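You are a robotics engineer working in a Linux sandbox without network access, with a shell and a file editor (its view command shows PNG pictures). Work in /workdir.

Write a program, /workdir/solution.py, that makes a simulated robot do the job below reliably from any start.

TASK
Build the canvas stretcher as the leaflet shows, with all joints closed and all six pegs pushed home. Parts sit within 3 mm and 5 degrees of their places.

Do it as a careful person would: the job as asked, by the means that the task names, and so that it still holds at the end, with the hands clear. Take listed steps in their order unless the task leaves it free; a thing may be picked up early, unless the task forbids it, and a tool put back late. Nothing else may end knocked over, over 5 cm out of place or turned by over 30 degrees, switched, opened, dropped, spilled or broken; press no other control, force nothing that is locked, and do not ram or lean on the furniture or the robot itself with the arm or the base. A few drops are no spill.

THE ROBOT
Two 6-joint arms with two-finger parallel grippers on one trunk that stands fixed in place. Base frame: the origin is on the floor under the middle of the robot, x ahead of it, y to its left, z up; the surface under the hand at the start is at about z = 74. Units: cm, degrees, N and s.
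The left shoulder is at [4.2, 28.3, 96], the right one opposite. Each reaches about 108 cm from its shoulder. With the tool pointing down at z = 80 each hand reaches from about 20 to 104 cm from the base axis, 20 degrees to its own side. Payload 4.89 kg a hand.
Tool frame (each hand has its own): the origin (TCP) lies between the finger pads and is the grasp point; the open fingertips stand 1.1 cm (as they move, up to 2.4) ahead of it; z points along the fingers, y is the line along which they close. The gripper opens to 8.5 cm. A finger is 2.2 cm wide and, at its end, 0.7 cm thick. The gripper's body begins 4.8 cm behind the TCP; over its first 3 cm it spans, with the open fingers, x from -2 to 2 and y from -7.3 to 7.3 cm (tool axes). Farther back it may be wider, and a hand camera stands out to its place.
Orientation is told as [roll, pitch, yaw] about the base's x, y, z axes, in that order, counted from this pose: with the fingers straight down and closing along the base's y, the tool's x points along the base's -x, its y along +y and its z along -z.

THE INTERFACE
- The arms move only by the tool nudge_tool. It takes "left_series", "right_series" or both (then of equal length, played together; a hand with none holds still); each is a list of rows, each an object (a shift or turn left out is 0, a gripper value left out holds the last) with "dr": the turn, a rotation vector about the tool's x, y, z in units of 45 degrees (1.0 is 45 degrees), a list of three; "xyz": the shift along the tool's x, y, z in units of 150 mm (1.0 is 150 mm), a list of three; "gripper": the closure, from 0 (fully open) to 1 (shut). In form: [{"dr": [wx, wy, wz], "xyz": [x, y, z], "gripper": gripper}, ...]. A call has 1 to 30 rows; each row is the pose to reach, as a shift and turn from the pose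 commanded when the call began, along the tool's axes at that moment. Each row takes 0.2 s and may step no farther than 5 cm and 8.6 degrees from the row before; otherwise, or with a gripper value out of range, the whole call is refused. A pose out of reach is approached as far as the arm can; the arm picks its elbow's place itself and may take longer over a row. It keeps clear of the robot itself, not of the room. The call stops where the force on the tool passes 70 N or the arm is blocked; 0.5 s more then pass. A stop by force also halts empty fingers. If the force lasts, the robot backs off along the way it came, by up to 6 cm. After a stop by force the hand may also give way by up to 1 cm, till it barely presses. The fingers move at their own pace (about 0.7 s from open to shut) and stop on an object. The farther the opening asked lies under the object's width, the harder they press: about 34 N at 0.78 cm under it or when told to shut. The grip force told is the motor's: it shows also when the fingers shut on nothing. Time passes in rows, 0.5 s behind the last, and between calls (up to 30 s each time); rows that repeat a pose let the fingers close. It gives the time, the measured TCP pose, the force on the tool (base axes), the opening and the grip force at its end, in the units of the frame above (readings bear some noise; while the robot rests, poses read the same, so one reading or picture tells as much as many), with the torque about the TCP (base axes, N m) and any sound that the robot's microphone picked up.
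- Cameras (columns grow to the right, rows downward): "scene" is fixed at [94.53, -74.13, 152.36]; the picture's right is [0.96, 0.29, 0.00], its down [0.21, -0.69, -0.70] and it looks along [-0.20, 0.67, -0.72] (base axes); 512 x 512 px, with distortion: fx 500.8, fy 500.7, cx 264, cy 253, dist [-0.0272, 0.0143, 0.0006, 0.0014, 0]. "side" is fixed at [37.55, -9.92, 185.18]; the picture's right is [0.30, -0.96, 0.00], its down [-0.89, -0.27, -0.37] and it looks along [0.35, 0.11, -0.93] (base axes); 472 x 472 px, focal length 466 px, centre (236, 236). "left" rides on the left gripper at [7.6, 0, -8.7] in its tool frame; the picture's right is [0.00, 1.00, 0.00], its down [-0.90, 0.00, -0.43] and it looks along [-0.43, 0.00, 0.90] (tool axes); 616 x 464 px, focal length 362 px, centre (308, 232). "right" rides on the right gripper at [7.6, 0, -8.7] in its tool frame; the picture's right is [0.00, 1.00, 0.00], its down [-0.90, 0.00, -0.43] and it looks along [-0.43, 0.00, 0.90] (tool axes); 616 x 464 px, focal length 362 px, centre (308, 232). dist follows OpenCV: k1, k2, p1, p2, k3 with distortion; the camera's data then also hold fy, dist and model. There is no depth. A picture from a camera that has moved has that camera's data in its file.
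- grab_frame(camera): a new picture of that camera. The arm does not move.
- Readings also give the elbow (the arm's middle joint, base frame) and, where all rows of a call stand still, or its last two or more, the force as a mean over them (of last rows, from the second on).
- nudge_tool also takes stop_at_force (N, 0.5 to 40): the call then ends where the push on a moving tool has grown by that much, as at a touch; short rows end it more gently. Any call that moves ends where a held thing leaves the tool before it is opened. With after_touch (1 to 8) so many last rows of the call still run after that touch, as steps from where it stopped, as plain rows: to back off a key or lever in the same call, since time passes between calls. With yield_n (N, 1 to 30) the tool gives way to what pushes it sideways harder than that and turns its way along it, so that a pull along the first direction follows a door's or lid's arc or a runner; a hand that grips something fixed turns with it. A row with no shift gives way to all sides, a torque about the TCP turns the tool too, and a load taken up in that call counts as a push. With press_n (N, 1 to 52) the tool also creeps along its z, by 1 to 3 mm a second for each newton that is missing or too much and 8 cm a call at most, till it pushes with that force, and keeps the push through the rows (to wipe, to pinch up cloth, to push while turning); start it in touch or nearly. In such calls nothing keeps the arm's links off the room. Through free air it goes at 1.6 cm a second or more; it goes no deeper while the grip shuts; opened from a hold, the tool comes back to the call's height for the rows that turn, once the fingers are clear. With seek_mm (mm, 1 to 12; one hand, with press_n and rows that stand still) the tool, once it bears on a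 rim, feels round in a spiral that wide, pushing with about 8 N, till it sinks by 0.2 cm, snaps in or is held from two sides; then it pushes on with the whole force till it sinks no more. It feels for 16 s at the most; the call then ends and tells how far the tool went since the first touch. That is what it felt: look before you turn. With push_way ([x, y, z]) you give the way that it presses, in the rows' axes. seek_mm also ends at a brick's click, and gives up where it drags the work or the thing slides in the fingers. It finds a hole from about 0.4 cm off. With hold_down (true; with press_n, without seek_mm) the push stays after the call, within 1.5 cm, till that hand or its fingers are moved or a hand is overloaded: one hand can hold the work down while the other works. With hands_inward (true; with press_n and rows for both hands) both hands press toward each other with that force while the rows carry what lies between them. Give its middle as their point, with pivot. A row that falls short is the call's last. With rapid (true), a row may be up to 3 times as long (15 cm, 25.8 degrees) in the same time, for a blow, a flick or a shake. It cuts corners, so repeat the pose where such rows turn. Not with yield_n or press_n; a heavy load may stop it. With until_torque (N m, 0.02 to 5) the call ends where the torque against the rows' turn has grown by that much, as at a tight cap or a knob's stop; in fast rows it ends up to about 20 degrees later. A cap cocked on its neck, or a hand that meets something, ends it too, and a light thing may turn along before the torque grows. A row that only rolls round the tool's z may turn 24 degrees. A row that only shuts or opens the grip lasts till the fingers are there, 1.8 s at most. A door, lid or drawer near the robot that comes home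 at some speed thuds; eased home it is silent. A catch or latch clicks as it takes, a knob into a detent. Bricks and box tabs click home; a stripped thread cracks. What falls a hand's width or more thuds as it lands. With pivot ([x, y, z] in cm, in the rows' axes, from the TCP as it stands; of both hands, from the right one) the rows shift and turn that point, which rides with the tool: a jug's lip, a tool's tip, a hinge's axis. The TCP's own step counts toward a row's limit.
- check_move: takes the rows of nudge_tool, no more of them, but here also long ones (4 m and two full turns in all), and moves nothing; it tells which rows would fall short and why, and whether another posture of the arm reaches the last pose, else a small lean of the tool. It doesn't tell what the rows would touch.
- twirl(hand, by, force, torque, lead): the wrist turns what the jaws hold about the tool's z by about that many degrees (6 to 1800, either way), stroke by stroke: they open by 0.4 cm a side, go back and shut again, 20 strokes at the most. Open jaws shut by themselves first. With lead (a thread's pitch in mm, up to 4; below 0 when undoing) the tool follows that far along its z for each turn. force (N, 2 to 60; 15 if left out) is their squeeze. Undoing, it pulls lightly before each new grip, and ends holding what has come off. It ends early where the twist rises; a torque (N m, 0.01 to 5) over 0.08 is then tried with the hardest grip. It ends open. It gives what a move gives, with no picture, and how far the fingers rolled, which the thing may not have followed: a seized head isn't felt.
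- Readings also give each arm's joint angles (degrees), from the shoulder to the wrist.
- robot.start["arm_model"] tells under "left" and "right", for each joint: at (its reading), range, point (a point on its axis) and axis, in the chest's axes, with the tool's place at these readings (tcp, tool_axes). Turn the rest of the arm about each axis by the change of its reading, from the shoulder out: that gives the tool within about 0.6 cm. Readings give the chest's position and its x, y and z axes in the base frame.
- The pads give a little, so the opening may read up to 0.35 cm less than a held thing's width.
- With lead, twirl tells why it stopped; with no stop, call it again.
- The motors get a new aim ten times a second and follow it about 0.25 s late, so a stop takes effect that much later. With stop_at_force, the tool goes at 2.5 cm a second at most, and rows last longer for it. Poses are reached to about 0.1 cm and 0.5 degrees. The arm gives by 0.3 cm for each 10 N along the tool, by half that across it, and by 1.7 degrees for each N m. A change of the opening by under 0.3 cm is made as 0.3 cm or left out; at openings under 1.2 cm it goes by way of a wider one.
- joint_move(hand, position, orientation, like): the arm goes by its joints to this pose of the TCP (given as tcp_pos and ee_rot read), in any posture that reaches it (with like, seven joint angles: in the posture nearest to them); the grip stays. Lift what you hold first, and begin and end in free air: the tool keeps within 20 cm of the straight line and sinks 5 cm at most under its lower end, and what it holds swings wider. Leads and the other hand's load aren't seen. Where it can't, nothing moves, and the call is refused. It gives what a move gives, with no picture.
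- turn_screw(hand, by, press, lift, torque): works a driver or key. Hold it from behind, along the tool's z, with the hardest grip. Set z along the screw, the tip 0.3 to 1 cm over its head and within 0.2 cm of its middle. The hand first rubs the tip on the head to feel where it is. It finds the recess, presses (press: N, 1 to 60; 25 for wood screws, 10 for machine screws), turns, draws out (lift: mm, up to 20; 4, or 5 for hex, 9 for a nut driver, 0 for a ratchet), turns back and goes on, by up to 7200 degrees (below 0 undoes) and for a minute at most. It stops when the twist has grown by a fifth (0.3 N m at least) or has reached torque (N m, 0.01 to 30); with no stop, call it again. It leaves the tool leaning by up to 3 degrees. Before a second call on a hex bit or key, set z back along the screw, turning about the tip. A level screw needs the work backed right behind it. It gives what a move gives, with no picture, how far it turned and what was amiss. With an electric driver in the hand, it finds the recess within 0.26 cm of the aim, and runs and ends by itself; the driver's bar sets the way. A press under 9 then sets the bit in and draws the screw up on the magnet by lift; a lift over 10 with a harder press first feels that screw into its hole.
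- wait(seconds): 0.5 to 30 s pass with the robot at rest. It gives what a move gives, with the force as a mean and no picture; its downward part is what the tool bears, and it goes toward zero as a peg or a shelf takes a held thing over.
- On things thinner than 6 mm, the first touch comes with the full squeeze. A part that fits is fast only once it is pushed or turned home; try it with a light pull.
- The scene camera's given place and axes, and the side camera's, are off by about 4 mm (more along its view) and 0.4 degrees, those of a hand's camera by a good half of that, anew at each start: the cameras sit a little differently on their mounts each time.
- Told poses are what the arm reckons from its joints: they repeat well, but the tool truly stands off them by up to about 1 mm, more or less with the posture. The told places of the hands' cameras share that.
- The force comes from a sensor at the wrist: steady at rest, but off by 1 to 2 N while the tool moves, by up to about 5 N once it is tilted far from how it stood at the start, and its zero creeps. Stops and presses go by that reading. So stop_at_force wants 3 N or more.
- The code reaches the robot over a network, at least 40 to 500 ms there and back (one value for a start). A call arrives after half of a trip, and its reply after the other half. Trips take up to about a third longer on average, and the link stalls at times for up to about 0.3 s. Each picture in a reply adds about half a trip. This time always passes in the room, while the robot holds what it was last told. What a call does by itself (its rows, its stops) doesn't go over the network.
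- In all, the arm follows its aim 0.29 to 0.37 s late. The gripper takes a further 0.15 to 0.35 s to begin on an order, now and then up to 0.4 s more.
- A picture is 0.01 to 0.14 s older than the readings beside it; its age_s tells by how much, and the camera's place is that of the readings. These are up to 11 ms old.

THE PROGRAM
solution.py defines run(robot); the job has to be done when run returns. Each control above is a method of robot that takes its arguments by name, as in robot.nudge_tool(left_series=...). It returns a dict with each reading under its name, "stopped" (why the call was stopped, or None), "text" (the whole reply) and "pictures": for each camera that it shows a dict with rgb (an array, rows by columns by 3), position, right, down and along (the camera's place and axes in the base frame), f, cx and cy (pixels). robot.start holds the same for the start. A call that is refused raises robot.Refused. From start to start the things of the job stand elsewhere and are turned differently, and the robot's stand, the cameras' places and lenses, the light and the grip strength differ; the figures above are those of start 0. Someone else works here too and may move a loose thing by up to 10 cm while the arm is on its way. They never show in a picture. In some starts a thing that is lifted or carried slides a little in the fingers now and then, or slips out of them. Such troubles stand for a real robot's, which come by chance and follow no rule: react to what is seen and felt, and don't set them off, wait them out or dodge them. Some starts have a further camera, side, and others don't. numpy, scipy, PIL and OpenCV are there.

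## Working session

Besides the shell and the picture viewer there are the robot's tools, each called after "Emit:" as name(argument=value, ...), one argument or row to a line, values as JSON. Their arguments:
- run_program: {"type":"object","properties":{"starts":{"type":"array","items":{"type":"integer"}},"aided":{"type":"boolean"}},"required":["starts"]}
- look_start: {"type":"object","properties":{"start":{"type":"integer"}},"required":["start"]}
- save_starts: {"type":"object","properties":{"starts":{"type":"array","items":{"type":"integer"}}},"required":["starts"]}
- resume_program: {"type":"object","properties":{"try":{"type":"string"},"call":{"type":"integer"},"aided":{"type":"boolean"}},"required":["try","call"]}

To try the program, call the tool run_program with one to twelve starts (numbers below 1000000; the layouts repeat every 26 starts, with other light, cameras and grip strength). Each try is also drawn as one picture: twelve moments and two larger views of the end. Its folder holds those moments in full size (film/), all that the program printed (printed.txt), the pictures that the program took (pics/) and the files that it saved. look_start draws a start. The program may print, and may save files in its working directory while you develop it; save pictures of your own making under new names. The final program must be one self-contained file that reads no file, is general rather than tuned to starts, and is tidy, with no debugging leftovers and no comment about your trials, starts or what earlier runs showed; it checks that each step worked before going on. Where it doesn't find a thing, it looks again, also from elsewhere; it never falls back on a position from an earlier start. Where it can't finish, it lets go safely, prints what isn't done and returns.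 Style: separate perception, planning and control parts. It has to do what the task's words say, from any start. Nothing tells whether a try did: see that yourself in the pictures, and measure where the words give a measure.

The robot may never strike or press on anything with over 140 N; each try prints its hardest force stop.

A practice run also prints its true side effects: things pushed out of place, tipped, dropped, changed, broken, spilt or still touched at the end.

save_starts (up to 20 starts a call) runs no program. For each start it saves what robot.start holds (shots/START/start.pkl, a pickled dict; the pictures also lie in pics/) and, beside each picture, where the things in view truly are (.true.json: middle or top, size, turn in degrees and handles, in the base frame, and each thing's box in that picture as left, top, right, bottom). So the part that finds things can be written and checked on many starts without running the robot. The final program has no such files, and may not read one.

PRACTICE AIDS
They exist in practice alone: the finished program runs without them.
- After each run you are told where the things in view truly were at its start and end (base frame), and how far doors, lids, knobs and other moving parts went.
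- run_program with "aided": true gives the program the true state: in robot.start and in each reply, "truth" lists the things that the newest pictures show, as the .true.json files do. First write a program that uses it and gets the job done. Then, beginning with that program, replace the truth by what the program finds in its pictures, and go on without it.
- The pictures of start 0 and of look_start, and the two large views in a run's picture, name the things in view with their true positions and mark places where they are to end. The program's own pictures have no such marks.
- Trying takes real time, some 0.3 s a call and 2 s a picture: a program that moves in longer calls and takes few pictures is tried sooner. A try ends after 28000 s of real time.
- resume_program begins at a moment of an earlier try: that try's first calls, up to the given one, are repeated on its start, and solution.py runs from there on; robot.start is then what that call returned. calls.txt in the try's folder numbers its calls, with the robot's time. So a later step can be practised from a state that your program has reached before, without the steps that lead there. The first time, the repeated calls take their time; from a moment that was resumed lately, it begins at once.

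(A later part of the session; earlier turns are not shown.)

```bash
cd /workdir && cat src/80_job.py dev/trace.py dev/build.sh
```

```text
# ======================================================================================
# Control: the steps of the leaflet
# ======================================================================================

ANYWHERE = (0, -1.5, 1.5, -3, 3, -4.5, 4.5, -6, 6)
ENTRY = TENON_TIP - SHOULDER


class Job:
    """Looks at how far the work has come, does the next step, and starts over after any trouble."""

    def __init__(self, robot):
        self.worker = Worker(robot)
        self.pressed = set()

    @property
    def scene(self):
        return self.worker.scene

    @property
    def planner(self):
        return self.worker.planner

    @property
    def outward(self):
        """The sign of the site's x that leads away from the robot."""
        return 1 if self.scene.site[:3, 0] @ self.scene.rack.middle > 0 else -1

    def run(self):
        worker = self.worker
        worker.set_up()
        stale, troubles, in_a_row = True, 0, 0
        for _ in range(150):
            try:
                if stale:
                    worker.survey()
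                    stale = False
                if not self.next_step():
                    return
                in_a_row = 0
            except Trouble as trouble:
                print(f"Looking again: {trouble}")
                troubles, in_a_row, stale = troubles + 1, in_a_row + 1, True
                if troubles > 25 or in_a_row > 7:
                    raise
                worker.recover()
            self.planner.variety = min(3.0, 1.0 * max(0, in_a_row - 1))

    def next_step(self):
        """Does the step that is due. False when none is left."""
        state = Progress(self.scene)
        if state.second_within(0.5, 0.2):
            return self.next_peg(state)
        holes = list(self.scene.rack.holes) + [hole for _, _, hole in state.peg_holes()]
        placed = [self.scene.peg_in(hole) for hole in holes]
        loose = [peg for peg in self.scene.pegs if peg not in placed]
        for peg in sorted(loose, key=lambda peg: (slope(peg.pose[:3, 2]) > 20, -room(peg.middle[None], self.scene.things(peg)))):
            if self.stow_peg(peg):
                return True
        self.next_bar(state)
        return True

    # ---- bars

    def move_bar(self, bar, arms, goals):
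        def plan():
            options = (self.planner.transfer(arm, bar, bar_grasps(bar, ANYWHERE), goals()) for arm in arms)
            return next((option for option in options if option), None)
        return self.worker.relocate(bar, plan)

    def park(self, bar):
        """Moves a bar out of the building zone, or else a neighbour that keeps the fingers from it."""
        others = sorted(self.scene.solids(bar, self.scene.rack), key=lambda other: room(carry(bar.pose, body_points(bar.shape)), [other], 9))
        state = Progress(self.scene)
        for candidate in [bar] + [o for o in others if o in state.loose_shorts + [state.second]][:1]:
            if self.move_bar(candidate, self.worker.arms, lambda: self.planner.bar_places(candidate)):
                return
        raise Trouble(f"a {bar.shape.name} is in the way and cannot be moved")

    def bring(self, bar, goal):
        """Carries a bar to a pose, or one stage nearer to where the building hand can take it."""
        worker = self.worker
        if self.move_bar(bar, [worker.builder], lambda: [(0.0, goal), (0.0, goal @ flat_pose(0, 0, 0, 180))]):
            return
        if not self.move_bar(bar, worker.arms[::-1], lambda: self.planner.bar_places(bar, worker.builder)):
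            self.park(bar)

    def next_bar(self, state):
        scene, site, out = self.scene, self.scene.site, self.outward
        slot = next((slot for slot in (out, 0, -out) if slot not in state.shorts), None)
        offset = -out * MORTISE_PITCH / 2 if slot == out and -out not in state.shorts else 0.0
        seat = site @ flat_pose(offset, BAR_WIDTH / 2 + 0.03, BAR_Z)
        off = to_twist(inverse(seat) @ state.frame)
        seated = is_flat(state.first) and abs(off[0]) < 1.0 and abs(off[1]) + 0.1 * abs(off[5]) < 0.25

        if slot is None:
            due, staged = state.second, state.frame @ flat_pose(0, 2 * TENON_HOLE + ENTRY + 1.5, 0)
        else:
            staged = state.slot_pose(slot, ENTRY + 1.5)
            due = min(state.loose_shorts, key=lambda bar: np.linalg.norm(bar.middle - staged[:3, 3]))
        for bar in state.loose_shorts + [state.second]:
            if scene.on_site(carry(bar.pose, bar.shape.corners))[:, 1].min() < BUILDING_ZONE and not (seated and bar is due):
                return self.park(bar)
        if not seated:
            return self.seat_first(state, seat)
        for joined in state.shorts:
            if state.gap(joined) > 0.25 and not state.second_within(0.6, ENTRY - 0.3):
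                return self.join_short(state.shorts[joined], joined)
        ready = state.second_within(2.0, ENTRY + 3.0) if slot is None else near_pose(due, staged, 2.0, 8)
        if not ready:
            return self.bring(due, staged)
        return self.join_second() if slot is None else self.join_short(due, slot)

    def slide(self, bar, offsets, goal):
        """Plans a grip for sliding a bar along the board."""
        grasps = [grasp for grasp in bar_grasps(bar, offsets, rolls=(0,))]
        return self.planner.transfer(self.worker.builder, bar, grasps, [(0.0, goal)], sliding=True)

    def seat_first(self, state, seat):
        """Lays the first long bar, with any short bars that are in it, against the rack."""
        worker, arm, bar = self.worker, self.worker.builder, state.first
        beside = seat @ flat_pose(0, 3.0, 0)
        if not state.shorts and not near_pose(bar, beside, 4.0, 10):
            return self.bring(bar, beside)
        worker.inspect(arm, bar, heading(state.frame[:3, 0]) - 90)
        worker.refit([arm.view()], self.scene.rack)
        state = Progress(self.scene)
        bar.pose = state.frame
        seat = self.scene.site @ flat_pose(self.scene.on_site(seat[:3, 3])[0], BAR_WIDTH / 2 + 0.03, BAR_Z)
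        transfer = self.slide(bar, (0, -4, 4, -6.5, 6.5, -9, 9, -11.5, 11.5, -13, 13), seat)
        if transfer is None and 0 in state.shorts:
            middle = state.shorts[0]
            transfer = self.slide(middle, (0, -3, 3), seat @ inverse(state.frame) @ middle.pose)
        if transfer is None:
            transfer = self.slide(bar, (0, -4, 4, -6.5, 6.5, -9, 9), seat @ flat_pose(0, 3.0, 0))
        if transfer is None:
            raise Trouble("the first long bar cannot be slid to the rack")
        worker.take(transfer)
        riders = [(thing, inverse(transfer.thing.pose) @ thing.pose) for thing in [bar, *state.shorts.values()]]
        arm.feel(transfer.goal @ inverse(worker.held), 6, 0.15)
        worker.release()
        base = transfer.thing.pose
        for thing, place in riders:
            thing.pose = base @ place
        self.review()

    def review(self):
        """Looks at the work from above and updates the bars that are part of it."""
        worker, state = self.worker, Progress(self.scene)
        yaw = heading(state.frame[:3, 0])
        views = [worker.look(worker.builder, carry(state.frame, (0, 7, 0)), 29, yaw + 90, -8)]
        if state.shorts:
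            views.append(worker.look(worker.builder, carry(state.frame, (0, 16, 0)), 29, yaw - 90, -8))
        bars = [state.first, *state.shorts.values()] + [state.second] * state.second_within(3.0, 8.0)
        worker.refit(views, self.scene.rack, *bars)
        worker.refit(views, *bars, reaches=(0.2, 0.1))
        worker.expect(views[-1])
        return Progress(self.scene)

    def line_up(self, bar, partners, wanted):
        """Steers the held bar, by pictures, to the pose that `wanted()` gives."""
        worker, arm = self.worker, self.worker.builder
        for _ in range(5):
            bar.pose = arm.pose @ worker.held
            view = arm.view()
            worker.refit([view], bar, *partners, reaches=(0.3, 0.15, 0.1), spread=(1.0, 1.0, 0.003, 0.01, 0.01, 0.1))
            worker.held = inverse(arm.pose) @ bar.pose
            error = to_twist(inverse(wanted()) @ bar.pose)
            across, along = (error[1], error[0]) if bar.shape is SHORT else error[:2]
            across += np.radians(error[5]) * TENON_TIP * (bar.shape is SHORT)
            if abs(across) < 0.02 and abs(along) < 0.1 and abs(error[5]) < 0.15:
                return
            if arm.feel(wanted() @ inverse(bar.pose) @ arm.aim, 6, 0.15):
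                raise Trouble(f"a {bar.shape.name} met something while being lined up")

    def join_short(self, bar, slot):
        """Pushes a short bar's tenon into a mortise of the first long bar."""
        worker, arm, state = self.worker, self.worker.builder, Progress(self.scene)
        first, toward = state.first, -state.frame[:3, 1]
        view = worker.look(arm, carry(state.slot_pose(slot), (3, 0, 0)), 23, heading(toward) + 180, -8)
        worker.refit([view], bar, first, reaches=COARSE)
        worker.expect(view)
        bar.pose = facing(bar, toward)
        state = Progress(self.scene)
        grasps = [g for g in bar_grasps(bar, (6.5, 5.5), rolls=(0,)) if g.tool[:3, 0] @ toward > 0]
        transfer = self.planner.transfer(arm, bar, grasps, [(0.0, state.slot_pose(slot))], sliding=True)
        if transfer is None:
            raise Trouble("a short bar cannot be gripped before its mortise")
        worker.take(transfer)
        if slot not in state.shorts:
            self.line_up(bar, [first], lambda: Progress(self.scene).slot_pose(slot, ENTRY + 0.35))
        home = Progress(self.scene).slot_pose(slot, -0.04)
        arm.feel(shifted(arm.aim, ((home[:3, 3] - bar.middle) @ toward) * toward), 6, 0.08)
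        worker.release()
        view = worker.look(arm, carry(state.slot_pose(slot), (3, 0, 0)), 23, heading(toward) + 180, -8)
        worker.refit([view], bar, first, reaches=COARSE)
        worker.expect(view)

    def join_second(self):
        """Sets the three free tenons in line and pushes the second long bar onto them."""
        worker, arm = self.worker, self.worker.builder
        state = self.review()
        if not state.second_within(0.6, ENTRY - 0.3):
            across = state.tips()[:, 0]
            target = across[1 + self.outward]
            for slot in (0, -self.outward):
                if abs(across[1 + slot] - target) > 0.07:
                    return self.swing_short(state, slot, target - across[1 + slot])
        bar, middle, frame = state.second, state.shorts[0], state.frame
        bar.pose, middle.pose = facing(bar, frame[:3, 0]), facing(middle, frame[:3, 1])
        home = frame @ flat_pose(0, 2 * TENON_HOLE, 0)
        out = self.outward
        grasps = [g for g in bar_grasps(bar, (-4 * out, -5 * out), rolls=(0,)) if g.tool[:3, 0] @ frame[:3, 0] * out > 0]
        grasps += [g._replace(cost=g.cost + 2) for g in bar_grasps(bar, (4 * out, 5 * out), rolls=(0,))
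                   if g.tool[:3, 0] @ frame[:3, 0] * out < 0]
        transfer = self.planner.transfer(arm, bar, grasps, [(0.0, home)], sliding=True)
        if transfer is None:
            raise Trouble("the second long bar cannot be gripped before the tenons")
        worker.take(transfer)
        if not state.second_within(0.6, ENTRY - 0.3):
            spread = state.tips()[:, 0]
            beside = (spread.max() + spread.min()) / 2 - spread[1]

            def before_tips():
                return make_pose(carry(middle.pose, (TENON_TIP, 0, 0)), frame[:3, :3]) @ flat_pose(beside, BAR_WIDTH / 2 + 0.4, 0)

            self.line_up(bar, [middle], before_tips)
            if arm.feel(shifted(arm.aim, -1.3 * frame[:3, 1]), 5, 0.06):
                worker.release()
                raise Trouble("the second long bar did not go onto the tenons")
        bar.pose = arm.pose @ worker.held
        arm.feel(shifted(arm.aim, (home[:3, 3] - 0.3 * frame[:3, 1] - bar.middle) * (1, 1, 0)), 6, 0.06)
        worker.release()
        self.review()

    def swing_short(self, state, slot, by):
        """Swings a short bar in its mortise so that its free tip moves across."""
        worker, arm, bar = self.worker, self.worker.builder, state.shorts[slot]
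        bar.pose = facing(bar, state.frame[:3, 1])
        root = make_pose((-TENON_HOLE, 0, 0))
        goal = bar.pose @ root @ flat_pose(0, 0, 0, -np.degrees(by / (TENON_HOLE + TENON_TIP))) @ inverse(root)
        transfer = self.slide(bar, (5.5, 4, 2), goal)
        if transfer is None:
            raise Trouble("a short bar cannot be gripped to set it in line")
        worker.take(transfer)
        arm.feel(goal @ inverse(bar.pose) @ arm.aim, 5, 0.05)
        worker.release()

    # ---- pegs

    def upright_goals(self, hole, depth):
        return [(0.0, flat_pose(*(hole - depth * UP), yaw)) for yaw in range(0, 360, 15)]

    def plan_peg(self, peg, holes):
        """A transfer of a peg, standing or lying, into one of the holes."""
        lean = slope(peg.pose[:3, 2])
        if lean > 110:
            return None
        grasps, depth = (head_grasps(peg), 1.3) if lean < 70 else (raising_grasps(peg), 0.75)
        goals = [(np.linalg.norm(hole - peg.middle) / 30, pose) for hole in holes for _, pose in self.upright_goals(hole, depth)]
        return self.planner.transfer(self.worker.builder, peg, list(grasps), goals)

    def stow_peg(self, peg):
        """Stands a loose peg in the rack, or takes a step toward that. False if nothing can be done."""
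        rack = self.scene.rack
        holes = [hole for hole in rack.holes if self.scene.peg_in(hole) is None and room(hole[None] + UP, self.scene.things(peg, rack)) > 0.9]
        return self.set_peg(peg, rack, holes) or self.lay_out_peg(peg)

    def set_peg(self, peg, host, holes):
        worker = self.worker
        transfer = self.plan_peg(peg, holes)
        if transfer is None:
            return False
        worker.inspect(transfer.arm, peg, tool_yaw(transfer.grasp.tool))
        transfer = self.plan_peg(peg, holes)
        if transfer is None:
            return False
        worker.take(transfer)
        self.insert_peg(transfer, host)
        return True

    def insert_peg(self, transfer, host):
        """Guides the held peg's tip into a hole and lets go of it there."""
        worker, (arm, peg, _, goal) = self.worker, transfer
        index = int(np.argmin(np.linalg.norm(host.holes - goal[:3, 3], axis=1)))
        depth = host.holes[index][2] - goal[2, 3]
        for aside in (0.0, 0.0, 0.2, -0.2):
            worker.lift_to(goal)
            view = arm.view()
            peg.pose = arm.pose @ worker.held
            worker.refit([view], host, spread=(1.0, 1.0, 0.003, 0.01, 0.01, 0.3))
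            peg.pose = fit_held_peg(peg, view).pose
            worker.held = inverse(arm.pose) @ peg.pose
            hole = host.holes[index] + aside * level(tool_yaw(arm.pose))
            righting = Rotation.align_vectors([UP], [peg.pose[:3, 2]])[0].as_matrix()
            goal = make_pose(hole - depth * UP, righting @ peg.pose[:3, :3])
            tool = goal @ inverse(worker.held)
            if arm.feel(shifted(tool, (depth + 0.6) * UP), 6, 0.4):
                raise Trouble("a peg met something above its hole")
            arm.settle(shifted(tool, (depth + 0.4) * UP), worker.held[:3, 3], 0.02)
            arm.feel(tool, 8, 0.08)
            if hole[2] - (arm.pose @ worker.held)[2, 3] > 0.4:
                worker.release()
                peg.pose = peg_pose(host.holes[index] + PEG_HEAD / 2 * UP, UP)
                return
        raise Trouble("a peg does not go into its hole")

    def lay_out_peg(self, peg):
        """Moves a peg to an open place, lying with its tip away from the robot unless it stands."""
        def plan():
            lean = slope(peg.pose[:3, 2])
            grasps = list(head_grasps(peg) if lean < 70 else lifting_grasps(peg) if lean < 110 else shank_grasps(peg))
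            goals = []
            for cost, point in self.planner.peg_places(self.worker.builder, peg):
                away = heading(point - self.worker.builder.reach.base)
                for yaw in (0, -40, 40):
                    if lean < 70:
                        goals.append((cost, flat_pose(*point, away + 3 * yaw)))
                    elif lean < 110:
                        goals.append((cost + abs(yaw) / 40, peg_pose(point + PEG_RADIUS * UP, -level(away + yaw))))
                    else:
                        goals += toppling_poses(point, away + yaw, cost + abs(yaw) / 40)
            options = (self.planner.transfer(arm, peg, grasps, goals) for arm in self.worker.arms)
            return next((option for option in options if option), None)
        return self.worker.relocate(peg, plan)

    def next_peg(self, state):
        """Sets or presses the next peg of the frame. False when all six are home."""
        scene = self.scene
        holes = state.peg_holes()
        for name, bar, hole in holes:
            peg = scene.peg_in(hole)
            if peg is not None and name in self.pressed:
                continue
            self.pressed.discard(name)
            if peg is not None:
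                self.press_peg(name, bar, peg)
                return True
            placed = [scene.peg_in(place) for _, _, place in holes]
            spare = sorted((p for p in scene.pegs if p not in placed), key=lambda p: np.linalg.norm(p.middle - hole))
            for peg in spare:
                if slope(peg.pose[:3, 2]) < 20 and self.set_peg(peg, bar, [hole]):
                    return True
            if any(self.stow_peg(peg) for peg in spare):
                return True
            raise Trouble("no peg is at hand for the next hole")
        return False

    def press_peg(self, name, bar, peg):
        """Presses a peg home with the shut fingertips."""
        worker, arm = self.worker, self.worker.builder
        hole = min(bar.holes, key=lambda hole: np.linalg.norm(hole - peg.middle))
        options = []
        for yaw, tilt in itertools.product(range(0, 360, 15), (0, -12, 12, -24, 24, -36, 36)):
            axes = tool_pose((0, 0, 0), yaw, tilt)[:3, :3]
            tool = by_fingertips(hole + PEG_HEAD * UP, axes, 0.0, -1.1 * np.sign(tilt and axes[2, 0]))
            cost = abs(tilt) / 6 + abs(arm.reach.roll(tool) - arm.reach.roll(arm.pose)) / 100
            if arm.reach.reaches(shifted(tool, 4 * UP)):
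                options.append((cost + self.planner.hand_cost(arm, tool, (0.0,), peg), tool))
        cost, tool = min(options, key=lambda option: option[0], default=(np.inf, None))
        if cost == np.inf:
            raise Trouble("a peg cannot be reached to press it")
        worker.travel(arm, shifted(tool, 2.0 * UP), opening=0.0)
        arm.grip(0.0)
        arm.settle(shifted(tool, 2.0 * UP), (0, 0, 2.4), 0.05)
        arm.feel(shifted(tool, -0.3 * UP), 5, 0.15)
        proud = arm.press(48) [2, 3] - tool[2, 3]
        arm.move(shifted(arm.aim, 3.5 * UP), stride=0.8)
        if proud > 0.2:
            raise Trouble(f"a peg still stands {proud:.1f} cm proud")
        self.pressed.add(name)


def run(robot):
    job = Job(robot)
    job.run()
    for arm in job.worker.station.arms.values():
        job.worker.rest(arm)

import pickle, time, traceback
np.set_printoptions(precision=3,suppress=True,linewidth=200)
def fmt(t):
    p=getattr(t,'pose',t)
    if getattr(t,'shape',None) is PEG: return f"peg[{t.middle} axis {p[:3,2]}]"
    return f"[{p[0,3]:.3f} {p[1,3]:.3f} {p[2,3]:.3f} yaw {heading(p[:3,0]):.2f} p {np.degrees(np.arcsin(p[2,0])):.2f} r {np.degrees(np.arcsin(p[2,1])):.2f}]"
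_S={'n':0,'calls':0,'depth':0,'truth':None,'t0':time.time()}
def _say(*a): print(f"{_S['calls']:4d} "+'  '*_S['depth']+' '.join(str(x) for x in a),flush=True)
def _terr(t):
    if not _S['truth']: return ''
    c=[x for x in _S['truth'] if t.shape.name.split()[0] in x['name']]
    if not c: return ''
    x=min(c,key=lambda x:np.linalg.norm(np.subtract(x['centre'],t.middle))); return f"err {np.round(t.middle-x['centre'],2)} tilt {x['tilt']}"
def _pic(self,camera):
    r=self.robot.grab_frame(camera=camera); _S['calls']+=1; _S['truth']=r.get('truth'); p=r['pictures'][camera]
    if camera in self.arms:
        arm=self.arms[camera]; _S['n']+=1
        pickle.dump({'pic':p,'last':{k:v for k,v in self.readings.items() if k!='pictures'},'mount':(arm.mount.told,arm.mount.correction),'gains':self.gains[camera],'hand':camera,'truth':r.get('truth'),
          'things':[(t.shape.name,t.pose) for t in _S['w'].scene.things()] if _S['w'].scene else []},open(f'snap_{_S["n"]}.pkl','wb'))
    return p
Station.picture=_pic
_play0=Arm._play
def _play1(self,poses,opening=None,**o):
    _S['calls']+=1
    try: r=_play0(self,poses,opening,**o)
    finally:
        st=self.station.readings
        if st['stopped'] or 'as far as' in st['text'] or 'press_n' in o or (o and np.linalg.norm(self.force)>2.0):
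            _say('·',self.name,{k:v for k,v in o.items() if k!='push_way'},(st['stopped'] or ('SHORT' if 'as far as' in st['text'] else ''))[:70],'F',self.force,'miss',to_twist(self.pose)[:3]-poses[-1][:3,3],'w',self.opening, st.get('sound') or '')
    return r
Arm._play=_play1
def _wrap(cls,name,pre=None,post=None):
    f=getattr(cls,name)
    def g(self,*a,**k):
        _S['w']=getattr(self,'worker',self)
        if pre: _say('>',name,pre(self,*a,**k))
        _S['depth']+=bool(pre)
        try: r=f(self,*a,**k)
        finally: _S['depth']-=bool(pre)
        if post: _say('<',name,f"#{_S['n']}",post(self,r,*a,**k))
        return r
    setattr(cls,name,g)
_wrap(Worker,'set_up',lambda s:'')
_wrap(Worker,'calibrate',None,lambda s,r,arm,t:f"{arm.name} {r} {to_twist(arm.mount.correction)} {fmt(t)}")
_wrap(Worker,'survey',lambda s:'',lambda s,r:'\n          '.join(['']+[t.shape.name+fmt(t) for t in s.scene.things()]))
_wrap(Worker,'inspect',None,lambda s,r,arm,t,y:f"{arm.name} {t.shape.name} {fmt(t)} {_terr(t)}")
_wrap(Worker,'take',None,lambda s,r,t:f"{t.arm.name} w {t.arm.opening} open {t.grasp.opening:.1f} cost {t.grasp.cost:.1f} at {t.arm.pose[:3,3]} yaw {tool_yaw(t.arm.pose):.0f} lean {slope(-t.arm.pose[:3,2]):.0f} F {t.arm.force}")
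_wrap(Worker,'put_down',None,lambda s,r,g:fmt(g))
_wrap(Worker,'recover',lambda s:'')
for _n in ('park','bring','stow_peg','lay_out_peg'): _wrap(Job,_n,lambda s,t,*a:t.shape.name+fmt(t))
_wrap(Job,'set_peg',lambda s,p,h,hs:h.shape.name+(str(hs[0]) if len(hs)==1 else ''))
_wrap(Job,'seat_first',lambda s,st,seat:fmt(st.frame)+fmt(seat))
def _state(s,*a,**k):
    st=Progress(s.scene); o=f"A {fmt(inverse(s.scene.site)@st.frame)} rack {fmt(s.scene.rack)} gaps { {k:round(float(st.gap(k)),3) for k in st.shorts} }"
    if len(st.shorts)==3: o+=f" tips {st.tips().T.round(3).tolist()}"
    if st.second_within(3,8): o+=f" B {st.second_holes().T.round(3).tolist()}"
    return o
_wrap(Job,'review',None,_state)
_wrap(Job,'join_short',lambda s,b,slot:slot,_state)
_wrap(Job,'join_second',lambda s:'')
_wrap(Job,'swing_short',lambda s,st,slot,by:f"{slot} {by:.3f}")
_wrap(Job,'line_up',None,lambda s,r,b,p,w:to_twist(inverse(w())@b.pose))
_wrap(Job,'press_peg',lambda s,n,b,p:n)
_fhp=fit_held_peg
def fit_held_peg(peg,view):
    r=_fhp(peg,view); _say('held peg',f"#{_S['n']}",'tip moved',(r.pose[:3,3]-peg.pose[:3,3])@view.tool[:3,:3],'axis',(r.pose[:3,2]-peg.pose[:3,2])@view.tool[:3,:3]); return r
_run0=run
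def run(robot):
    try: _run0(robot)
    finally: _say('real time',round(time.time()-_S['t0']),'pictures',_S['n'])
#!/bin/bash
# build.sh [extra files]: joins src/* and the extras into solution.py
cd /workdir; cat src/*.py "$@" > solution.py; python3 -m py_compile solution.py && wc -l solution.py
```

```bash
cd /workdir && wc -l runs/012_start0/printed.txt && sed -n 120,260p runs/012_start0/printed.txt | cut -c1-220
```

```text
375 runs/012_start0/printed.txt
 426   < line_up #82 [ 0.06  -0.015  0.     0.    -0.    -0.186]
 433 < join_short #83 A [-6.543 1.824 75.800 yaw -0.20 p 0.00 r -0.00] rack [78.993 -38.074 76.600 yaw -0.04 p 0.00 r 0.00] gaps {1: -0.143}
 433 > seat_first [72.454 -31.746 75.800 yaw -0.24 p 0.00 r -0.00][78.997 -31.844 75.800 yaw -0.04 p 0.00 r 0.00]
 435   < inspect #84 right long bar [72.493 -31.832 75.800 yaw -0.20 p 0.00 r 0.00] err [-0.01 -0.03  0.  ] tilt 0
 448   < take #85 right w 3.4 open 5.4 cost 5.1 at [ 60.99 -31.83  77.53] yaw -0 lean 0 F [-0.2  2.1  0.8]
 449   · right {'stop_at_force': 6} stopped in row 29 (right hand): the force on the tool changed by as mu F [1.1 1.8 1.1] miss [-0.556  0.025  0.044] w 3.4 
 454   < review #86 A [-2.654 1.776 75.800 yaw -0.11 p -0.00 r 0.00] rack [78.991 -38.082 76.600 yaw 0.05 p 0.00 r 0.00] gaps {}
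 454 > park short bar[89.628 -21.535 75.921 yaw -89.93 p -0.10 r 0.10]
 456   < inspect #87 right short bar [89.485 -21.532 75.800 yaw -89.12 p 0.00 r 0.00] err [-0.02 -0.13  0.  ] tilt 0
 462   · right {'stop_at_force': 6}  F [0.8 1.8 0.9] miss [-0.005  0.032 -0.03 ] w 5.44 
 468   < take #87 right w 3.4 open 5.4 cost 1.0 at [ 89.49 -21.57  77.43] yaw -269 lean 0 F [0.2 1.8 0.2]
 475   · right {'stop_at_force': 5} stopped in row 12 (right hand): the force on the tool changed by as mu F [ 0.   1.3 -0.7] miss [0.049 0.042 0.85 ] w 3.4 
Looking again: the load met something before it was down
 477 > recover 
 479 > survey 
 502 < survey #97 
          peg rack[78.942 -38.053 76.600 yaw -0.14 p 0.00 r 0.00]
          long bar[79.113 2.546 75.801 yaw 0.15 p -0.00 r 0.00]
          long bar[88.903 -2.887 77.791 yaw 88.92 p 0.03 r -2.92]
          short bar[75.719 31.180 75.800 yaw 99.57 p -0.00 r 0.00]
          short bar[87.518 37.870 75.800 yaw 65.26 p 0.00 r 0.00]
          short bar[79.058 10.405 76.803 yaw -0.08 p 5.80 r -1.36]
          pegpeg[[ 84.93  -35.784  76.4  ] axis [0. 0. 1.]]
          pegpeg[[ 78.893 -40.754  76.4  ] axis [0. 0. 1.]]
          pegpeg[[ 78.93 -35.68  76.4 ] axis [0. 0. 1.]]
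          pegpeg[[ 84.929 -40.803  76.4  ] axis [0. 0. 1.]]
          pegpeg[[ 72.974 -35.719  76.4  ] axis [0. 0. 1.]]
          pegpeg[[ 72.944 -40.705  76.4  ] axis [0. 0. 1.]]
 502 > seat_first [88.903 -2.887 77.791 yaw 88.92 p 0.03 r -2.92][72.308 -31.807 75.800 yaw -0.14 p 0.00 r 0.00]
 502   > bring long bar[88.903 -2.887 77.791 yaw 88.92 p 0.03 r -2.92]
 506     < inspect #99 right long bar [88.929 -2.841 77.732 yaw 88.84 p 0.20 r -2.95] err [ 0.03 -0.04  0.03] tilt 5
 518     < take #99 right w 3.44 open 5.4 cost 1.9 at [88.72 -5.88 79.4 ] yaw 89 lean 3 F [ 0.3  2.3 -0.1]
 525     · right {'stop_at_force': 4}  F [0.8 1.1 2.3] miss [ 0.015 -0.01   0.13 ] w 3.4 
 527     < put_down #99 [72.315 -28.807 75.800 yaw -0.14 p 0.00 r 0.00]
 527 > seat_first [72.336 -28.815 75.890 yaw -0.10 p 0.20 r 0.00][72.308 -31.807 75.800 yaw -0.14 p 0.00 r 0.00]
Looking again: things are not where they were
 530 > recover 
 532 > survey 
 554 < survey #110 
          peg rack[78.959 -38.046 76.601 yaw -0.27 p 0.00 r -0.00]
          long bar[79.131 2.547 75.801 yaw 0.19 p -0.00 r 0.00]
          long bar[72.386 -28.822 75.801 yaw -0.33 p 0.00 r -0.00]
          short bar[87.517 37.886 75.800 yaw 65.34 p -0.00 r -0.00]
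          short bar[75.718 31.195 75.800 yaw 99.61 p -0.00 r 0.00]
          short bar[85.493 -18.650 75.800 yaw 91.05 p 0.00 r -0.00]
          pegpeg[[ 84.944 -35.742  76.401] axis [0. 0. 1.]]
          pegpeg[[ 72.983 -35.671  76.401] axis [0. 0. 1.]]
          pegpeg[[ 78.923 -35.678  76.401] axis [0. 0. 1.]]
          pegpeg[[ 84.941 -40.789  76.401] axis [0. 0. 1.]]
          pegpeg[[ 72.979 -40.693  76.401] axis [0. 0. 1.]]
          pegpeg[[ 78.91  -40.784  76.401] axis [0. 0. 1.]]
 554 > seat_first [72.386 -28.822 75.801 yaw -0.33 p 0.00 r -0.00][78.989 -31.816 75.800 yaw -0.27 p 0.00 r 0.00]
 556   < inspect #111 right long bar [72.374 -28.817 75.800 yaw -0.29 p 0.00 r 0.00] err [-0.03 -0.02  0.  ] tilt 0
 569   < take #112 right w 3.4 open 5.4 cost 5.1 at [ 60.94 -28.81  77.47] yaw -0 lean 0 F [-0.1  1.2  0.9]
 571   · right {'stop_at_force': 6}  F [-0.7  3.2 -0.2] miss [-0.069 -0.004  0.02 ] w 3.4 
 576   < review #113 A [-0.119 1.764 75.800 yaw -0.09 p -0.00 r 0.00] rack [79.001 -38.078 76.600 yaw -0.05 p 0.00 r 0.00] gaps {}
 576 > park short bar[92.013 -21.651 75.638 yaw 91.15 p -0.29 r 0.31]
 578   < inspect #114 right short bar [91.919 -21.037 75.800 yaw 91.43 p -0.00 r -0.00] err [ 0.02 -0.14  0.  ] tilt 0
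 590   < take #114 right w 3.4 open 5.4 cost 1.0 at [ 91.89 -21.09  77.43] yaw -268 lean 0 F [0.  1.7 1.3]
 594   · right {'stop_at_force': 5} stopped in row 12 (right hand): the force on the tool changed by as mu F [-0.1  1.4 -0.6] miss [ 0.09  -0.002  0.71 ] w 3.4 
Looking again: the load met something before it was down
 596 > recover 
 599 > survey 
 622 < survey #124 
          peg rack[78.950 -38.036 76.600 yaw -0.29 p 0.00 r -0.00]
          long bar[79.136 2.532 75.801 yaw 0.16 p -0.00 r 0.00]
          long bar[89.408 -3.016 77.775 yaw 88.26 p 0.02 r -3.04]
          short bar[87.524 37.890 75.800 yaw 65.21 p -0.00 r 0.00]
          short bar[75.725 31.198 75.800 yaw 99.57 p -0.00 r 0.00]
          short bar[79.173 10.346 76.793 yaw -0.52 p 5.67 r -1.48]
          pegpeg[[ 84.934 -35.724  76.4  ] axis [0. 0. 1.]]
          pegpeg[[ 78.929 -35.655  76.4  ] axis [0. 0. 1.]]
          pegpeg[[ 78.896 -40.759  76.4  ] axis [0. 0. 1.]]
          pegpeg[[ 72.963 -40.672  76.4  ] axis [0. 0. 1.]]
          pegpeg[[ 72.965 -35.711  76.4  ] axis [0. 0. 1.]]
          pegpeg[[ 84.92  -40.755  76.4  ] axis [0. 0. 1.]]
 622 > seat_first [89.408 -3.016 77.775 yaw 88.26 p 0.02 r -3.04][72.332 -31.772 75.800 yaw -0.29 p 0.00 r 0.00]
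 622   > bring long bar[89.408 -3.016 77.775 yaw 88.26 p 0.02 r -3.04]
 626     < inspect #126 right long bar [89.396 -2.973 77.733 yaw 88.25 p 0.18 r -2.40] err [-0.    0.03  0.03] tilt 4
 638     < take #126 right w 3.44 open 5.4 cost 2.3 at [89.2  -5.99 79.39] yaw 88 lean 2 F [0.  1.5 0.4]
 645     · right {'stop_at_force': 5}  F [ 0.4  2.4 -0.4] miss [ 0.043 -0.013  0.03 ] w 3.44 
 646     · right {'stop_at_force': 4}  F [0.1 1.2 2.6] miss [ 0.053 -0.003  0.12 ] w 3.4 
 648     < put_down #126 [72.347 -28.772 75.800 yaw -0.29 p 0.00 r 0.00]
 648 > seat_first [72.403 -28.773 75.875 yaw -0.30 p 0.10 r 0.10][72.332 -31.772 75.800 yaw -0.29 p 0.00 r 0.00]
Looking again: things are not where they were
 651 > recover 
 653 > survey 
 675 < survey #137 
          peg rack[78.935 -38.049 76.600 yaw -0.20 p 0.00 r -0.00]
          long bar[79.122 2.547 75.801 yaw 0.16 p -0.00 r -0.00]
          long bar[72.416 -28.809 75.801 yaw -0.50 p 0.00 r -0.00]
          short bar[87.516 37.862 75.800 yaw 65.23 p 0.00 r 0.00]
          short bar[75.715 31.176 75.800 yaw 99.54 p -0.00 r 0.00]
          short bar[85.498 -18.131 75.800 yaw 91.18 p 0.00 r -0.00]
          pegpeg[[ 84.913 -35.723  76.4  ] axis [0. 0. 1.]]
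          pegpeg[[ 72.963 -35.664  76.4  ] axis [0. 0. 1.]]
          pegpeg[[ 78.884 -40.751  76.4  ] axis [0. 0. 1.]]
          pegpeg[[ 72.943 -40.664  76.4  ] axis [0. 0. 1.]]
          pegpeg[[ 78.904 -35.639  76.4  ] axis [0. 0. 1.]]
          pegpeg[[ 84.915 -40.745  76.4  ] axis [0. 0. 1.]]
 675 > seat_first [72.416 -28.809 75.801 yaw -0.50 p 0.00 r -0.00][78.958 -31.819 75.800 yaw -0.20 p 0.00 r 0.00]
 677   < inspect #138 right long bar [72.438 -28.783 75.800 yaw -0.49 p 0.00 r 0.00] err [ 0.04  0.02 -0.  ] tilt 0
 684   · right {'stop_at_force': 6}  F [0.3 2.  0.1] miss [ 0.022 -0.075 -0.03 ] w 5.44 
 685   · right {'stop_at_force': 6}  F [-0.1  2.4  0.3] miss [ 0.002 -0.055  0.01 ] w 5.44 
 690   < take #139 right w 3.4 open 5.4 cost 5.1 at [ 60.97 -28.64  77.4 ] yaw -0 lean 0 F [0.5 1.9 0. ]
 691   · right {'stop_at_force': 6}  F [ 0.5  2.4 -0.9] miss [ 0.05   0.057 -0.088] w 3.4 
 692   · right {'stop_at_force': 6}  F [-0.7  2.2  0.4] miss [-0.048  0.046 -0.09 ] w 3.4 
 697   < review #140 A [-0.135 1.784 75.800 yaw -0.13 p -0.00 r 0.00] rack [78.965 -38.048 76.600 yaw -0.19 p 0.00 r 0.00] gaps {}
 697 > park short bar[91.914 -21.062 75.668 yaw 91.47 p 0.00 r 0.10]
 699   < inspect #141 right short bar [91.881 -20.768 75.800 yaw 91.51 p -0.00 r -0.00] err [-0.02 -0.07  0.  ] tilt 0
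 711   < take #141 right w 3.4 open 5.4 cost 1.0 at [ 91.84 -20.89  77.42] yaw -268 lean 0 F [-0.2  1.9 -0.2]
 718   · right {'stop_at_force': 5} stopped in row 12 (right hand): the force on the tool changed by as mu F [ 0.2  1.6 -0.9] miss [0.025 0.028 0.77 ] w 3.4 
Looking again: the load met something before it was down
 720 > recover 
 723 > survey 
 746 < survey #151 
          peg rack[78.943 -38.061 76.600 yaw -0.23 p 0.00 r 0.00]
          long bar[79.128 2.545 75.800 yaw 0.17 p -0.00 r -0.00]
          long bar[89.693 -2.904 77.767 yaw 88.28 p 0.01 r -2.23]
          short bar[87.538 37.848 75.800 yaw 65.21 p 0.00 r 0.00]
          short bar[75.727 31.154 75.800 yaw 99.55 p -0.00 r 0.00]
          short bar[79.122 10.444 76.733 yaw -0.38 p 5.62 r -0.91]
          pegpeg[[ 84.929 -35.759  76.4  ] axis [0. 0. 1.]]
          pegpeg[[ 72.973 -35.699  76.4  ] axis [0. 0. 1.]]
          pegpeg[[ 78.924 -35.672  76.4  ] axis [0. 0. 1.]]
          pegpeg[[ 78.894 -40.776  76.4  ] axis [0. 0. 1.]]
          pegpeg[[ 84.926 -40.767  76.4  ] axis [0. 0. 1.]]
          pegpeg[[ 72.961 -40.678  76.4  ] axis [0. 0. 1.]]
 746 > seat_first [89.693 -2.904 77.767 yaw 88.28 p 0.01 r -2.23][72.318 -31.805 75.800 yaw -0.23 p 0.00 r 0.00]
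 746   > bring long bar[89.693 -2.904 77.767 yaw 88.28 p 0.01 r -2.23]
 750     < inspect #153 right long bar [89.694 -2.859 77.704 yaw 88.24 p 0.20 r -2.18] err [-0.01 -0.06  0.  ] tilt 4
 756     · right {'stop_at_force': 6}  F [ 0.1  2.  -0.1] miss [-0.033 -0.052 -0.   ] w 5.4 
 762     < take #153 right w 3.44 open 5.4 cost 2.3 at [89.49 -5.86 79.4 ] yaw 88 lean 2 F [ 0.3  1.8 -0.1]
 770     · right {'stop_at_force': 4} stopped in row 7 (right hand): the force on the tool changed by as muc F [0.2 2.3 0.2] miss [0.011 0.023 0.15 ] w 3.4 
 772     < put_down #153 [72.329 -28.805 75.800 yaw -0.23 p 0.00 r 0.00]
 772 > seat_first [72.346 -28.793 75.910 yaw -0.50 p 0.20 r 0.10][72.318 -31.805 75.800 yaw -0.23 p 0.00 r 0.00]
 772   > bring long bar[72.346 -28.793 75.910 yaw -0.50 p 0.20 r 0.10]
Looking again: things are not where they were
 775 > recover 
 777 > survey 
 799 < survey #164 
```

```bash
cd /workdir && ls runs/ | tail -5 && ls runs/012_start0 | head -20 && tail -5 runs/012_start0/calls.txt | cut -c1-300 && cat dev/lib.py dev/sv.py && df -h . | tail -1
```

```text
011_start14
011_start19
011_start21
011_start4
012_start0
calls.txt
film
film.png
pics
printed.txt
snap_1.pkl
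snap_10.pkl
snap_100.pkl
snap_101.pkl
snap_102.pkl
snap_103.pkl
snap_104.pkl
snap_105.pkl
snap_106.pkl
snap_107.pkl
snap_108.pkl
snap_109.pkl
snap_11.pkl
snap_110.pkl
snap_111.pkl
1085 2053.2 s nudge_tool
1086 2057.0 s nudge_tool
1087 2057.0 s grab_frame
1088 2062.9 s nudge_tool
1089 2062.9 s grab_frame
import glob,sys,pickle
sys.path.insert(0,'/workdir/dev')
exec(''.join(open(f).read() for f in sorted(glob.glob('/workdir/src/*.py'))))
np.set_printoptions(precision=3,suppress=True,linewidth=200)
import base as _b, data
def toolpose(st,h): return make_pose(st[h+'_tcp_pos'],_b.rot(*st[h+'_ee_rot']))
def draw(view,things,others=(),scale=2,reach=0.1):
    im=np.clip(view.rgb,0,255).astype(np.uint8); im[view.open==0]=im[view.open==0]//2+np.array([0,40,0],np.uint8)
    im=cv2.resize(im,None,fx=scale,fy=scale,interpolation=cv2.INTER_CUBIC)
    for t in things:
        o=[x for x in list(things)+list(others) if x is not t]
        sets=[peg_outline(view,t,o)] if t.shape is PEG else [box_outline(view,t,o),hole_outline(view,t,o)]
        for _,px,_ in sets:
            for p in px: cv2.circle(im,tuple(np.round(((p+0.5)*scale-0.5)*16).astype(int).tolist()),16,(255,0,255),-1,cv2.LINE_AA,4)
    return im
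def show(ims,cols=2,name='a'):
    ims=list(ims)
    while len(ims)%cols: ims.append(ims[0]*0)
    cv2.imwrite(f'/workdir/view/{name}.png',np.vstack([np.hstack(ims[i:i+cols]) for i in range(0,len(ims),cols)])[:,:,::-1])
def load(run,n,mount=None):
    d=pickle.load(open(f'/workdir/runs/{run}/snap_{n}.pkl','rb'))
    if mount is None:
        mount=Mount(d['mount'][0]); mount.correction=d['mount'][1]; mount.calibrated=True
    h=d['hand']; return View(d['pic'],d['gains'],mount,toolpose(d['last'],h),d['last'][h+'_width'])
def fmt(t):
    p=t.pose; return f"[{p[0,3]:.3f} {p[1,3]:.3f} {p[2,3]:.3f} yaw {heading(p[:3,0]):.2f} pitch {np.degrees(np.arcsin(p[2,0])):.2f} roll {np.degrees(np.arcsin(p[2,1])):.2f}]"
def resid(v,t,others=()):
    pts,nr,fd,w,n=match_edges(v,t,list(others),0.2)
    W=carry(t.pose,pts); r=np.sum((fd-v.project(W))*nr,1)*v.depth(W)/362
    g={}
    for p,x,ww in zip(pts,r,w):
        if ww>1.2: k='hole%d'%round(p[0]/10)
        elif abs(p[0])>14.99 or abs(abs(p[0])-8.7)<.005 or abs(abs(p[0])-11.75)<.005: k='end%.1f%s'%(p[0],'T' if p[2]>0 else 'B')
        else: k='y%.1f%s'%(p[1],'T' if p[2]>0 else 'B')
        g.setdefault(k,[]).append(x)
    return ' '.join(f'{k}:{np.median(x):.3f}({len(x)})' for k,x in sorted(g.items()) if len(x)>2)
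import sys,pickle,cv2,numpy as np
# usage: sv.py out run scale names...
out,run,sc=sys.argv[1],sys.argv[2],float(sys.argv[3])
ims=[]
for n in sys.argv[4:]:
    rotate=n.endswith('r'); n=n.rstrip('r')
    im=pickle.load(open(f'{run}/snap_{n}.pkl','rb'))['pic']['rgb']
    if rotate: im=im[::-1,::-1]
    ims.append(cv2.resize(im,None,fx=sc,fy=sc,interpolation=cv2.INTER_CUBIC))
c=2 if len(ims)>1 else 1
if len(ims)>4:c=3
while len(ims)%c: ims.append(ims[0]*0)
cv2.imwrite(f'view/{out}.png',np.vstack([np.hstack(ims[i:i+c]) for i in range(0,len(ims),c)])[:,:,::-1])
/dev/vda        252G  2.0G   80G   3% /
```

```bash
cd /workdir && sed -n 260,375p runs/012_start0/printed.txt | grep -v "pegpeg" | cut -c1-230
```

```text
 799 < survey #164 
          peg rack[78.934 -38.059 76.600 yaw -0.26 p 0.00 r 0.00]
          long bar[79.132 2.541 75.801 yaw 0.16 p -0.00 r 0.00]
          long bar[72.354 -28.805 75.801 yaw -0.79 p 0.00 r -0.00]
          short bar[87.540 37.881 75.800 yaw 65.22 p 0.00 r 0.00]
          short bar[75.736 31.187 75.800 yaw 99.55 p -0.00 r 0.00]
          short bar[85.433 -17.838 75.800 yaw 91.24 p 0.00 r -0.00]
 799 > seat_first [72.354 -28.805 75.801 yaw -0.79 p 0.00 r -0.00][78.962 -31.829 75.800 yaw -0.26 p 0.00 r 0.00]
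 801   < inspect #165 right long bar [72.342 -28.817 75.800 yaw -0.74 p 0.00 r 0.00] err [-0.06 -0.02  0.  ] tilt 0
 808   · right {'stop_at_force': 6}  F [0.1 2.  0.2] miss [-0.063 -0.002 -0.03 ] w 5.44 
 814   < take #166 right w 3.4 open 5.4 cost 5.1 at [ 60.81 -28.71  77.52] yaw -1 lean 0 F [ 0.2  1.4 -0.4]
 815   · right {'stop_at_force': 6} stopped in row 25 (right hand): the force on the tool changed by as mu F [0.6 1.  0.6] miss [-0.947  0.458  0.014] w 3.4 
 822   < review #168 A [-3.532 3.294 75.801 yaw -0.34 p 0.00 r -0.00] rack [78.950 -38.036 76.600 yaw -0.25 p 0.00 r 0.00] gaps {1: 0.813}
 822 > seat_first [75.453 -30.226 75.801 yaw -0.59 p 0.00 r -0.00][78.978 -31.806 75.800 yaw -0.25 p 0.00 r 0.00]
 824   < inspect #169 right long bar [75.453 -30.234 75.800 yaw -0.56 p 0.00 r 0.00] err [-0.05 -0.03  0.  ] tilt 0
 837   < take #170 right w 3.4 open 5.4 cost 5.1 at [ 63.99 -30.1   77.5 ] yaw -1 lean 0 F [0.2 1.8 0. ]
 838   · right {'stop_at_force': 6}  F [-0.4  2.1  0.3] miss [ 0.052  0.039 -0.   ] w 3.4 
 845   < review #172 A [0.017 1.788 75.801 yaw 0.05 p 0.00 r -0.00] rack [78.966 -38.039 76.600 yaw -0.19 p -0.00 r 0.00] gaps {1: 0.863}
 845 > join_short 1
 854   · right {'stop_at_force': 6}  F [0.8 1.9 0.2] miss [-0.022 -0.037 -0.02 ] w 5.44 
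 859   < take #173 right w 3.4 open 5.4 cost 1.0 at [ 92.14 -26.99  77.48] yaw -268 lean 0 F [0.1 2.3 0.8]
 860   · right {'stop_at_force': 6} stopped in row 8 (right hand): the force on the tool changed by as muc F [0.2 2.3 0.4] miss [ 0.062  0.681 -0.   ] w 3.4 
 865 < join_short #174 A [0.024 1.759 75.800 yaw 0.00 p 0.00 r -0.00] rack [78.966 -38.039 76.600 yaw -0.19 p -0.00 r 0.00] gaps {1: 0.851}
 865 > join_short 1
 879   < take #175 right w 3.4 open 5.4 cost 1.0 at [ 92.23 -27.14  77.47] yaw -268 lean 0 F [0.7 2.  0. ]
 880   · right {'stop_at_force': 6} stopped in row 9 (right hand): the force on the tool changed by as muc F [ 0.8  2.9 -0.1] miss [ 0.003  0.531 -0.01 ] w 3.4 
 885 < join_short #176 A [0.027 1.746 75.800 yaw 0.01 p 0.00 r -0.00] rack [78.966 -38.039 76.600 yaw -0.19 p -0.00 r 0.00] gaps {1: 0.562}
 885 > join_short 1
 899   < take #177 right w 3.4 open 5.4 cost 1.0 at [ 92.13 -27.35  77.57] yaw -269 lean 0 F [0.4 2.  2.6]
 900   · right {'stop_at_force': 6}  F [-0.8  3.2  3.1] miss [-0.018  0.002  0.15 ] w 3.4 
 905 < join_short #178 A [-0.078 1.753 75.800 yaw -0.11 p 0.00 r -0.00] rack [78.966 -38.039 76.600 yaw -0.19 p -0.00 r 0.00] gaps {1: 0.036}
 905 > bring short bar[75.736 31.187 75.800 yaw 99.55 p -0.00 r 0.00]
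 907   < inspect #179 right short bar [75.652 31.161 75.800 yaw 99.61 p -0.00 r 0.00] err [-0.05  0.06 -0.  ] tilt 0
 914   · right {'stop_at_force': 6}  F [-0.6  1.6  1.1] miss [-0.018 -0.057 -0.008] w 5.4 
 919   < take #179 right w 3.4 open 5.4 cost 5.5 at [76.84 24.05 77.7 ] yaw -260 lean 30 F [-0.3  1.2  0.4]
 926   · right {'stop_at_force': 5}  F [-0.4  0.9  2.7] miss [-0.     0.001  0.052] w 3.4 
 927   · right {'stop_at_force': 4}  F [0.2 0.5 3. ] miss [ 0.01  -0.059  0.092] w 3.4 
 929   < put_down #179 [78.989 -16.836 75.800 yaw 89.69 p -0.00 r -0.00]
 929 > join_short 0
 938   · right {'stop_at_force': 6}  F [0.6 2.  0.5] miss [-0.005 -0.004  0.02 ] w 5.4 
 944   < take #180 right w 3.4 open 5.4 cost 1.0 at [ 78.97 -23.3   77.49] yaw 89 lean 0 F [0.6 1.8 0.1]
 946   · right {'stop_at_force': 6}  F [0.4 2.3 0.6] miss [-0.006 -0.011  0.02 ] w 3.4 
 948   · right {'stop_at_force': 6}  F [0.  2.2 0.5] miss [0.005 0.015 0.   ] w 3.4 
 950   · right {'stop_at_force': 6}  F [0.3 2.4 0.5] miss [-0.05   0.011  0.   ] w 3.4 
 952   · right {'stop_at_force': 6}  F [0.3 2.1 0.4] miss [0.012 0.033 0.01 ] w 3.4 
 954   · right {'stop_at_force': 6}  F [0.6 2.5 0.3] miss [-0.024  0.033  0.02 ] w 3.4 
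 954   < line_up #185 [-0.02   0.035  0.     0.    -0.     0.08 ]
 955   · right {'stop_at_force': 6}  F [0.  2.9 0.5] miss [0.018 0.002 0.03 ] w 3.4 
 956   · right {'stop_at_force': 6}  F [-0.5  5.   0.3] miss [-0.026  0.073  0.03 ] w 3.4 
 961 < join_short #186 A [-0.105 1.712 75.800 yaw -0.02 p -0.00 r 0.00] rack [78.966 -38.039 76.600 yaw -0.19 p -0.00 r 0.00] gaps {0: -0.213, 1: 0.055}
 961 > bring short bar[87.540 37.881 75.800 yaw 65.22 p 0.00 r 0.00]
 964   < inspect #187 left short bar [87.454 37.838 75.800 yaw 65.26 p 0.00 r -0.00] err [0.05 0.04 0.  ] tilt 0
 976   < take #187 left w 3.4 open 5.4 cost 1.0 at [87.45 37.83 77.51] yaw 65 lean 0 F [ 0.2 -0.1  0. ]
 986   < put_down #187 [73.149 16.481 75.800 yaw 44.81 p 0.00 r 0.00]
 986 > bring short bar[73.102 16.536 75.840 yaw 44.60 p -0.30 r 0.10]
 990   < inspect #188 right short bar [73.140 16.554 75.800 yaw 44.54 p -0.00 r -0.00] err [0.14 0.05 0.  ] tilt 0
 994   · right {'stop_at_force': 6}  F [0.8 1.9 0.7] miss [ 0.02  -0.034  0.06 ] w 5.4 
1000   < take #188 right w 3.4 open 5.4 cost 1.0 at [73.08 16.51 77.53] yaw 44 lean 0 F [0.2 1.3 0.7]
1007   · right {'stop_at_force': 5}  F [0.5 1.9 0.8] miss [ 0.064 -0.002 -0.09 ] w 3.4 
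1008   · right {'stop_at_force': 4} stopped in row 5 (right hand): the force on the tool changed by as muc F [0.7 1.7 0.9] miss [ 0.074 -0.002  0.42 ] w 3.4 
1010   < put_down #188 [65.636 -16.828 75.800 yaw 89.79 p 0.00 r 0.00]
1010 > bring short bar[65.713 -16.836 76.170 yaw 89.80 p -0.20 r -0.10]
1013   < inspect #189 right short bar [65.703 -16.729 75.800 yaw 89.69 p -0.00 r -0.00] err [0.   0.07 0.  ] tilt 0
1025   < take #189 right w 3.4 open 5.4 cost 1.0 at [ 65.74 -16.71  77.54] yaw 90 lean 0 F [-0.2  1.1  0.5]
1033   · right {'stop_at_force': 4} stopped in row 7 (right hand): the force on the tool changed by as muc F [0.8 0.8 0.9] miss [-0.036 -0.022  0.09 ] w 3.4 
1035   < put_down #189 [65.636 -16.828 75.800 yaw 89.79 p 0.00 r 0.00]
1035 > join_short -1
1050   < take #190 right w 3.4 open 5.4 cost 1.0 at [ 65.53 -23.46  77.5 ] yaw 89 lean 1 F [-0.2  2.1  1.5]
1052   · right {'stop_at_force': 6}  F [0.1 2.1 0. ] miss [ 0.038 -0.046  0.   ] w 3.4 
1053   < line_up #192 [-0.017 -0.003  0.    -0.    -0.     0.002]
1055   · right {'stop_at_force': 6}  F [0.4 1.9 0.8] miss [0.041 0.001 0.02 ] w 3.4 
1060 < join_short #193 A [-0.051 1.643 75.800 yaw 0.06 p -0.00 r 0.00] rack [78.966 -38.039 76.600 yaw -0.19 p -0.00 r 0.00] gaps {-1: -0.221, 0: -0.144, 1: 0.106} tips [[0.006, -0.008, -0.512], [-0.221, -0.144, 0.103]]
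1060 > bring long bar[79.132 2.541 75.801 yaw 0.16 p -0.00 r 0.00]
1062   < inspect #194 right long bar [79.146 2.490 75.800 yaw 0.12 p 0.00 r -0.00] err [ 0.05 -0.01  0.  ] tilt 0
1074   < take #194 right w 3.4 open 5.4 cost 2.4 at [74.63  2.52 77.4 ] yaw 0 lean 0 F [0.  1.7 1. ]
1084   < put_down #194 [78.993 -6.546 75.800 yaw -0.13 p -0.00 r 0.00]
1084 > join_second 
1089 real time 1738 pictures 196
Traceback (most recent call last):
  File "solution.py", line 2084, in run
    try: _run0(robot)
         ~~~~~^^^^^^^
  File "solution.py", line 2012, in run
    job.run()
    ~~~~~~~^^
  File "solution.py", line 1674, in run
    if not self.next_step():
           ~~~~~~~~~~~~~~^^
  File "solution.py", line 1696, in next_step
    self.next_bar(state)
    ~~~~~~~~~~~~~^^^^^^^
  File "solution.py", line 1748, in next_bar
    return self.join_second() if slot is None else self.join_short(due, slot)
           ~~~~~~~~~~~~~~~~^^
  File "solution.py", line 2053, in g
    try: r=f(self,*a,**k)
           ~^^^^^^^^^^^^^
  File "solution.py", line 1838, in join_second
    state = self.review()
  File "solution.py", line 2053, in g
    try: r=f(self,*a,**k)
           ~^^^^^^^^^^^^^
  File "solution.py", line 1790, in review
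    bars = [state.first, *state.shorts.values()] + [state.second] * state.second_within(3.0, 8.0)
                                                   ~~~~~~~~~~~~~~~^~~~~~~~~~~~~~~~~~~~~~~~~~~~~~~
TypeError: can't multiply sequence by non-int of type 'numpy.bool'
```

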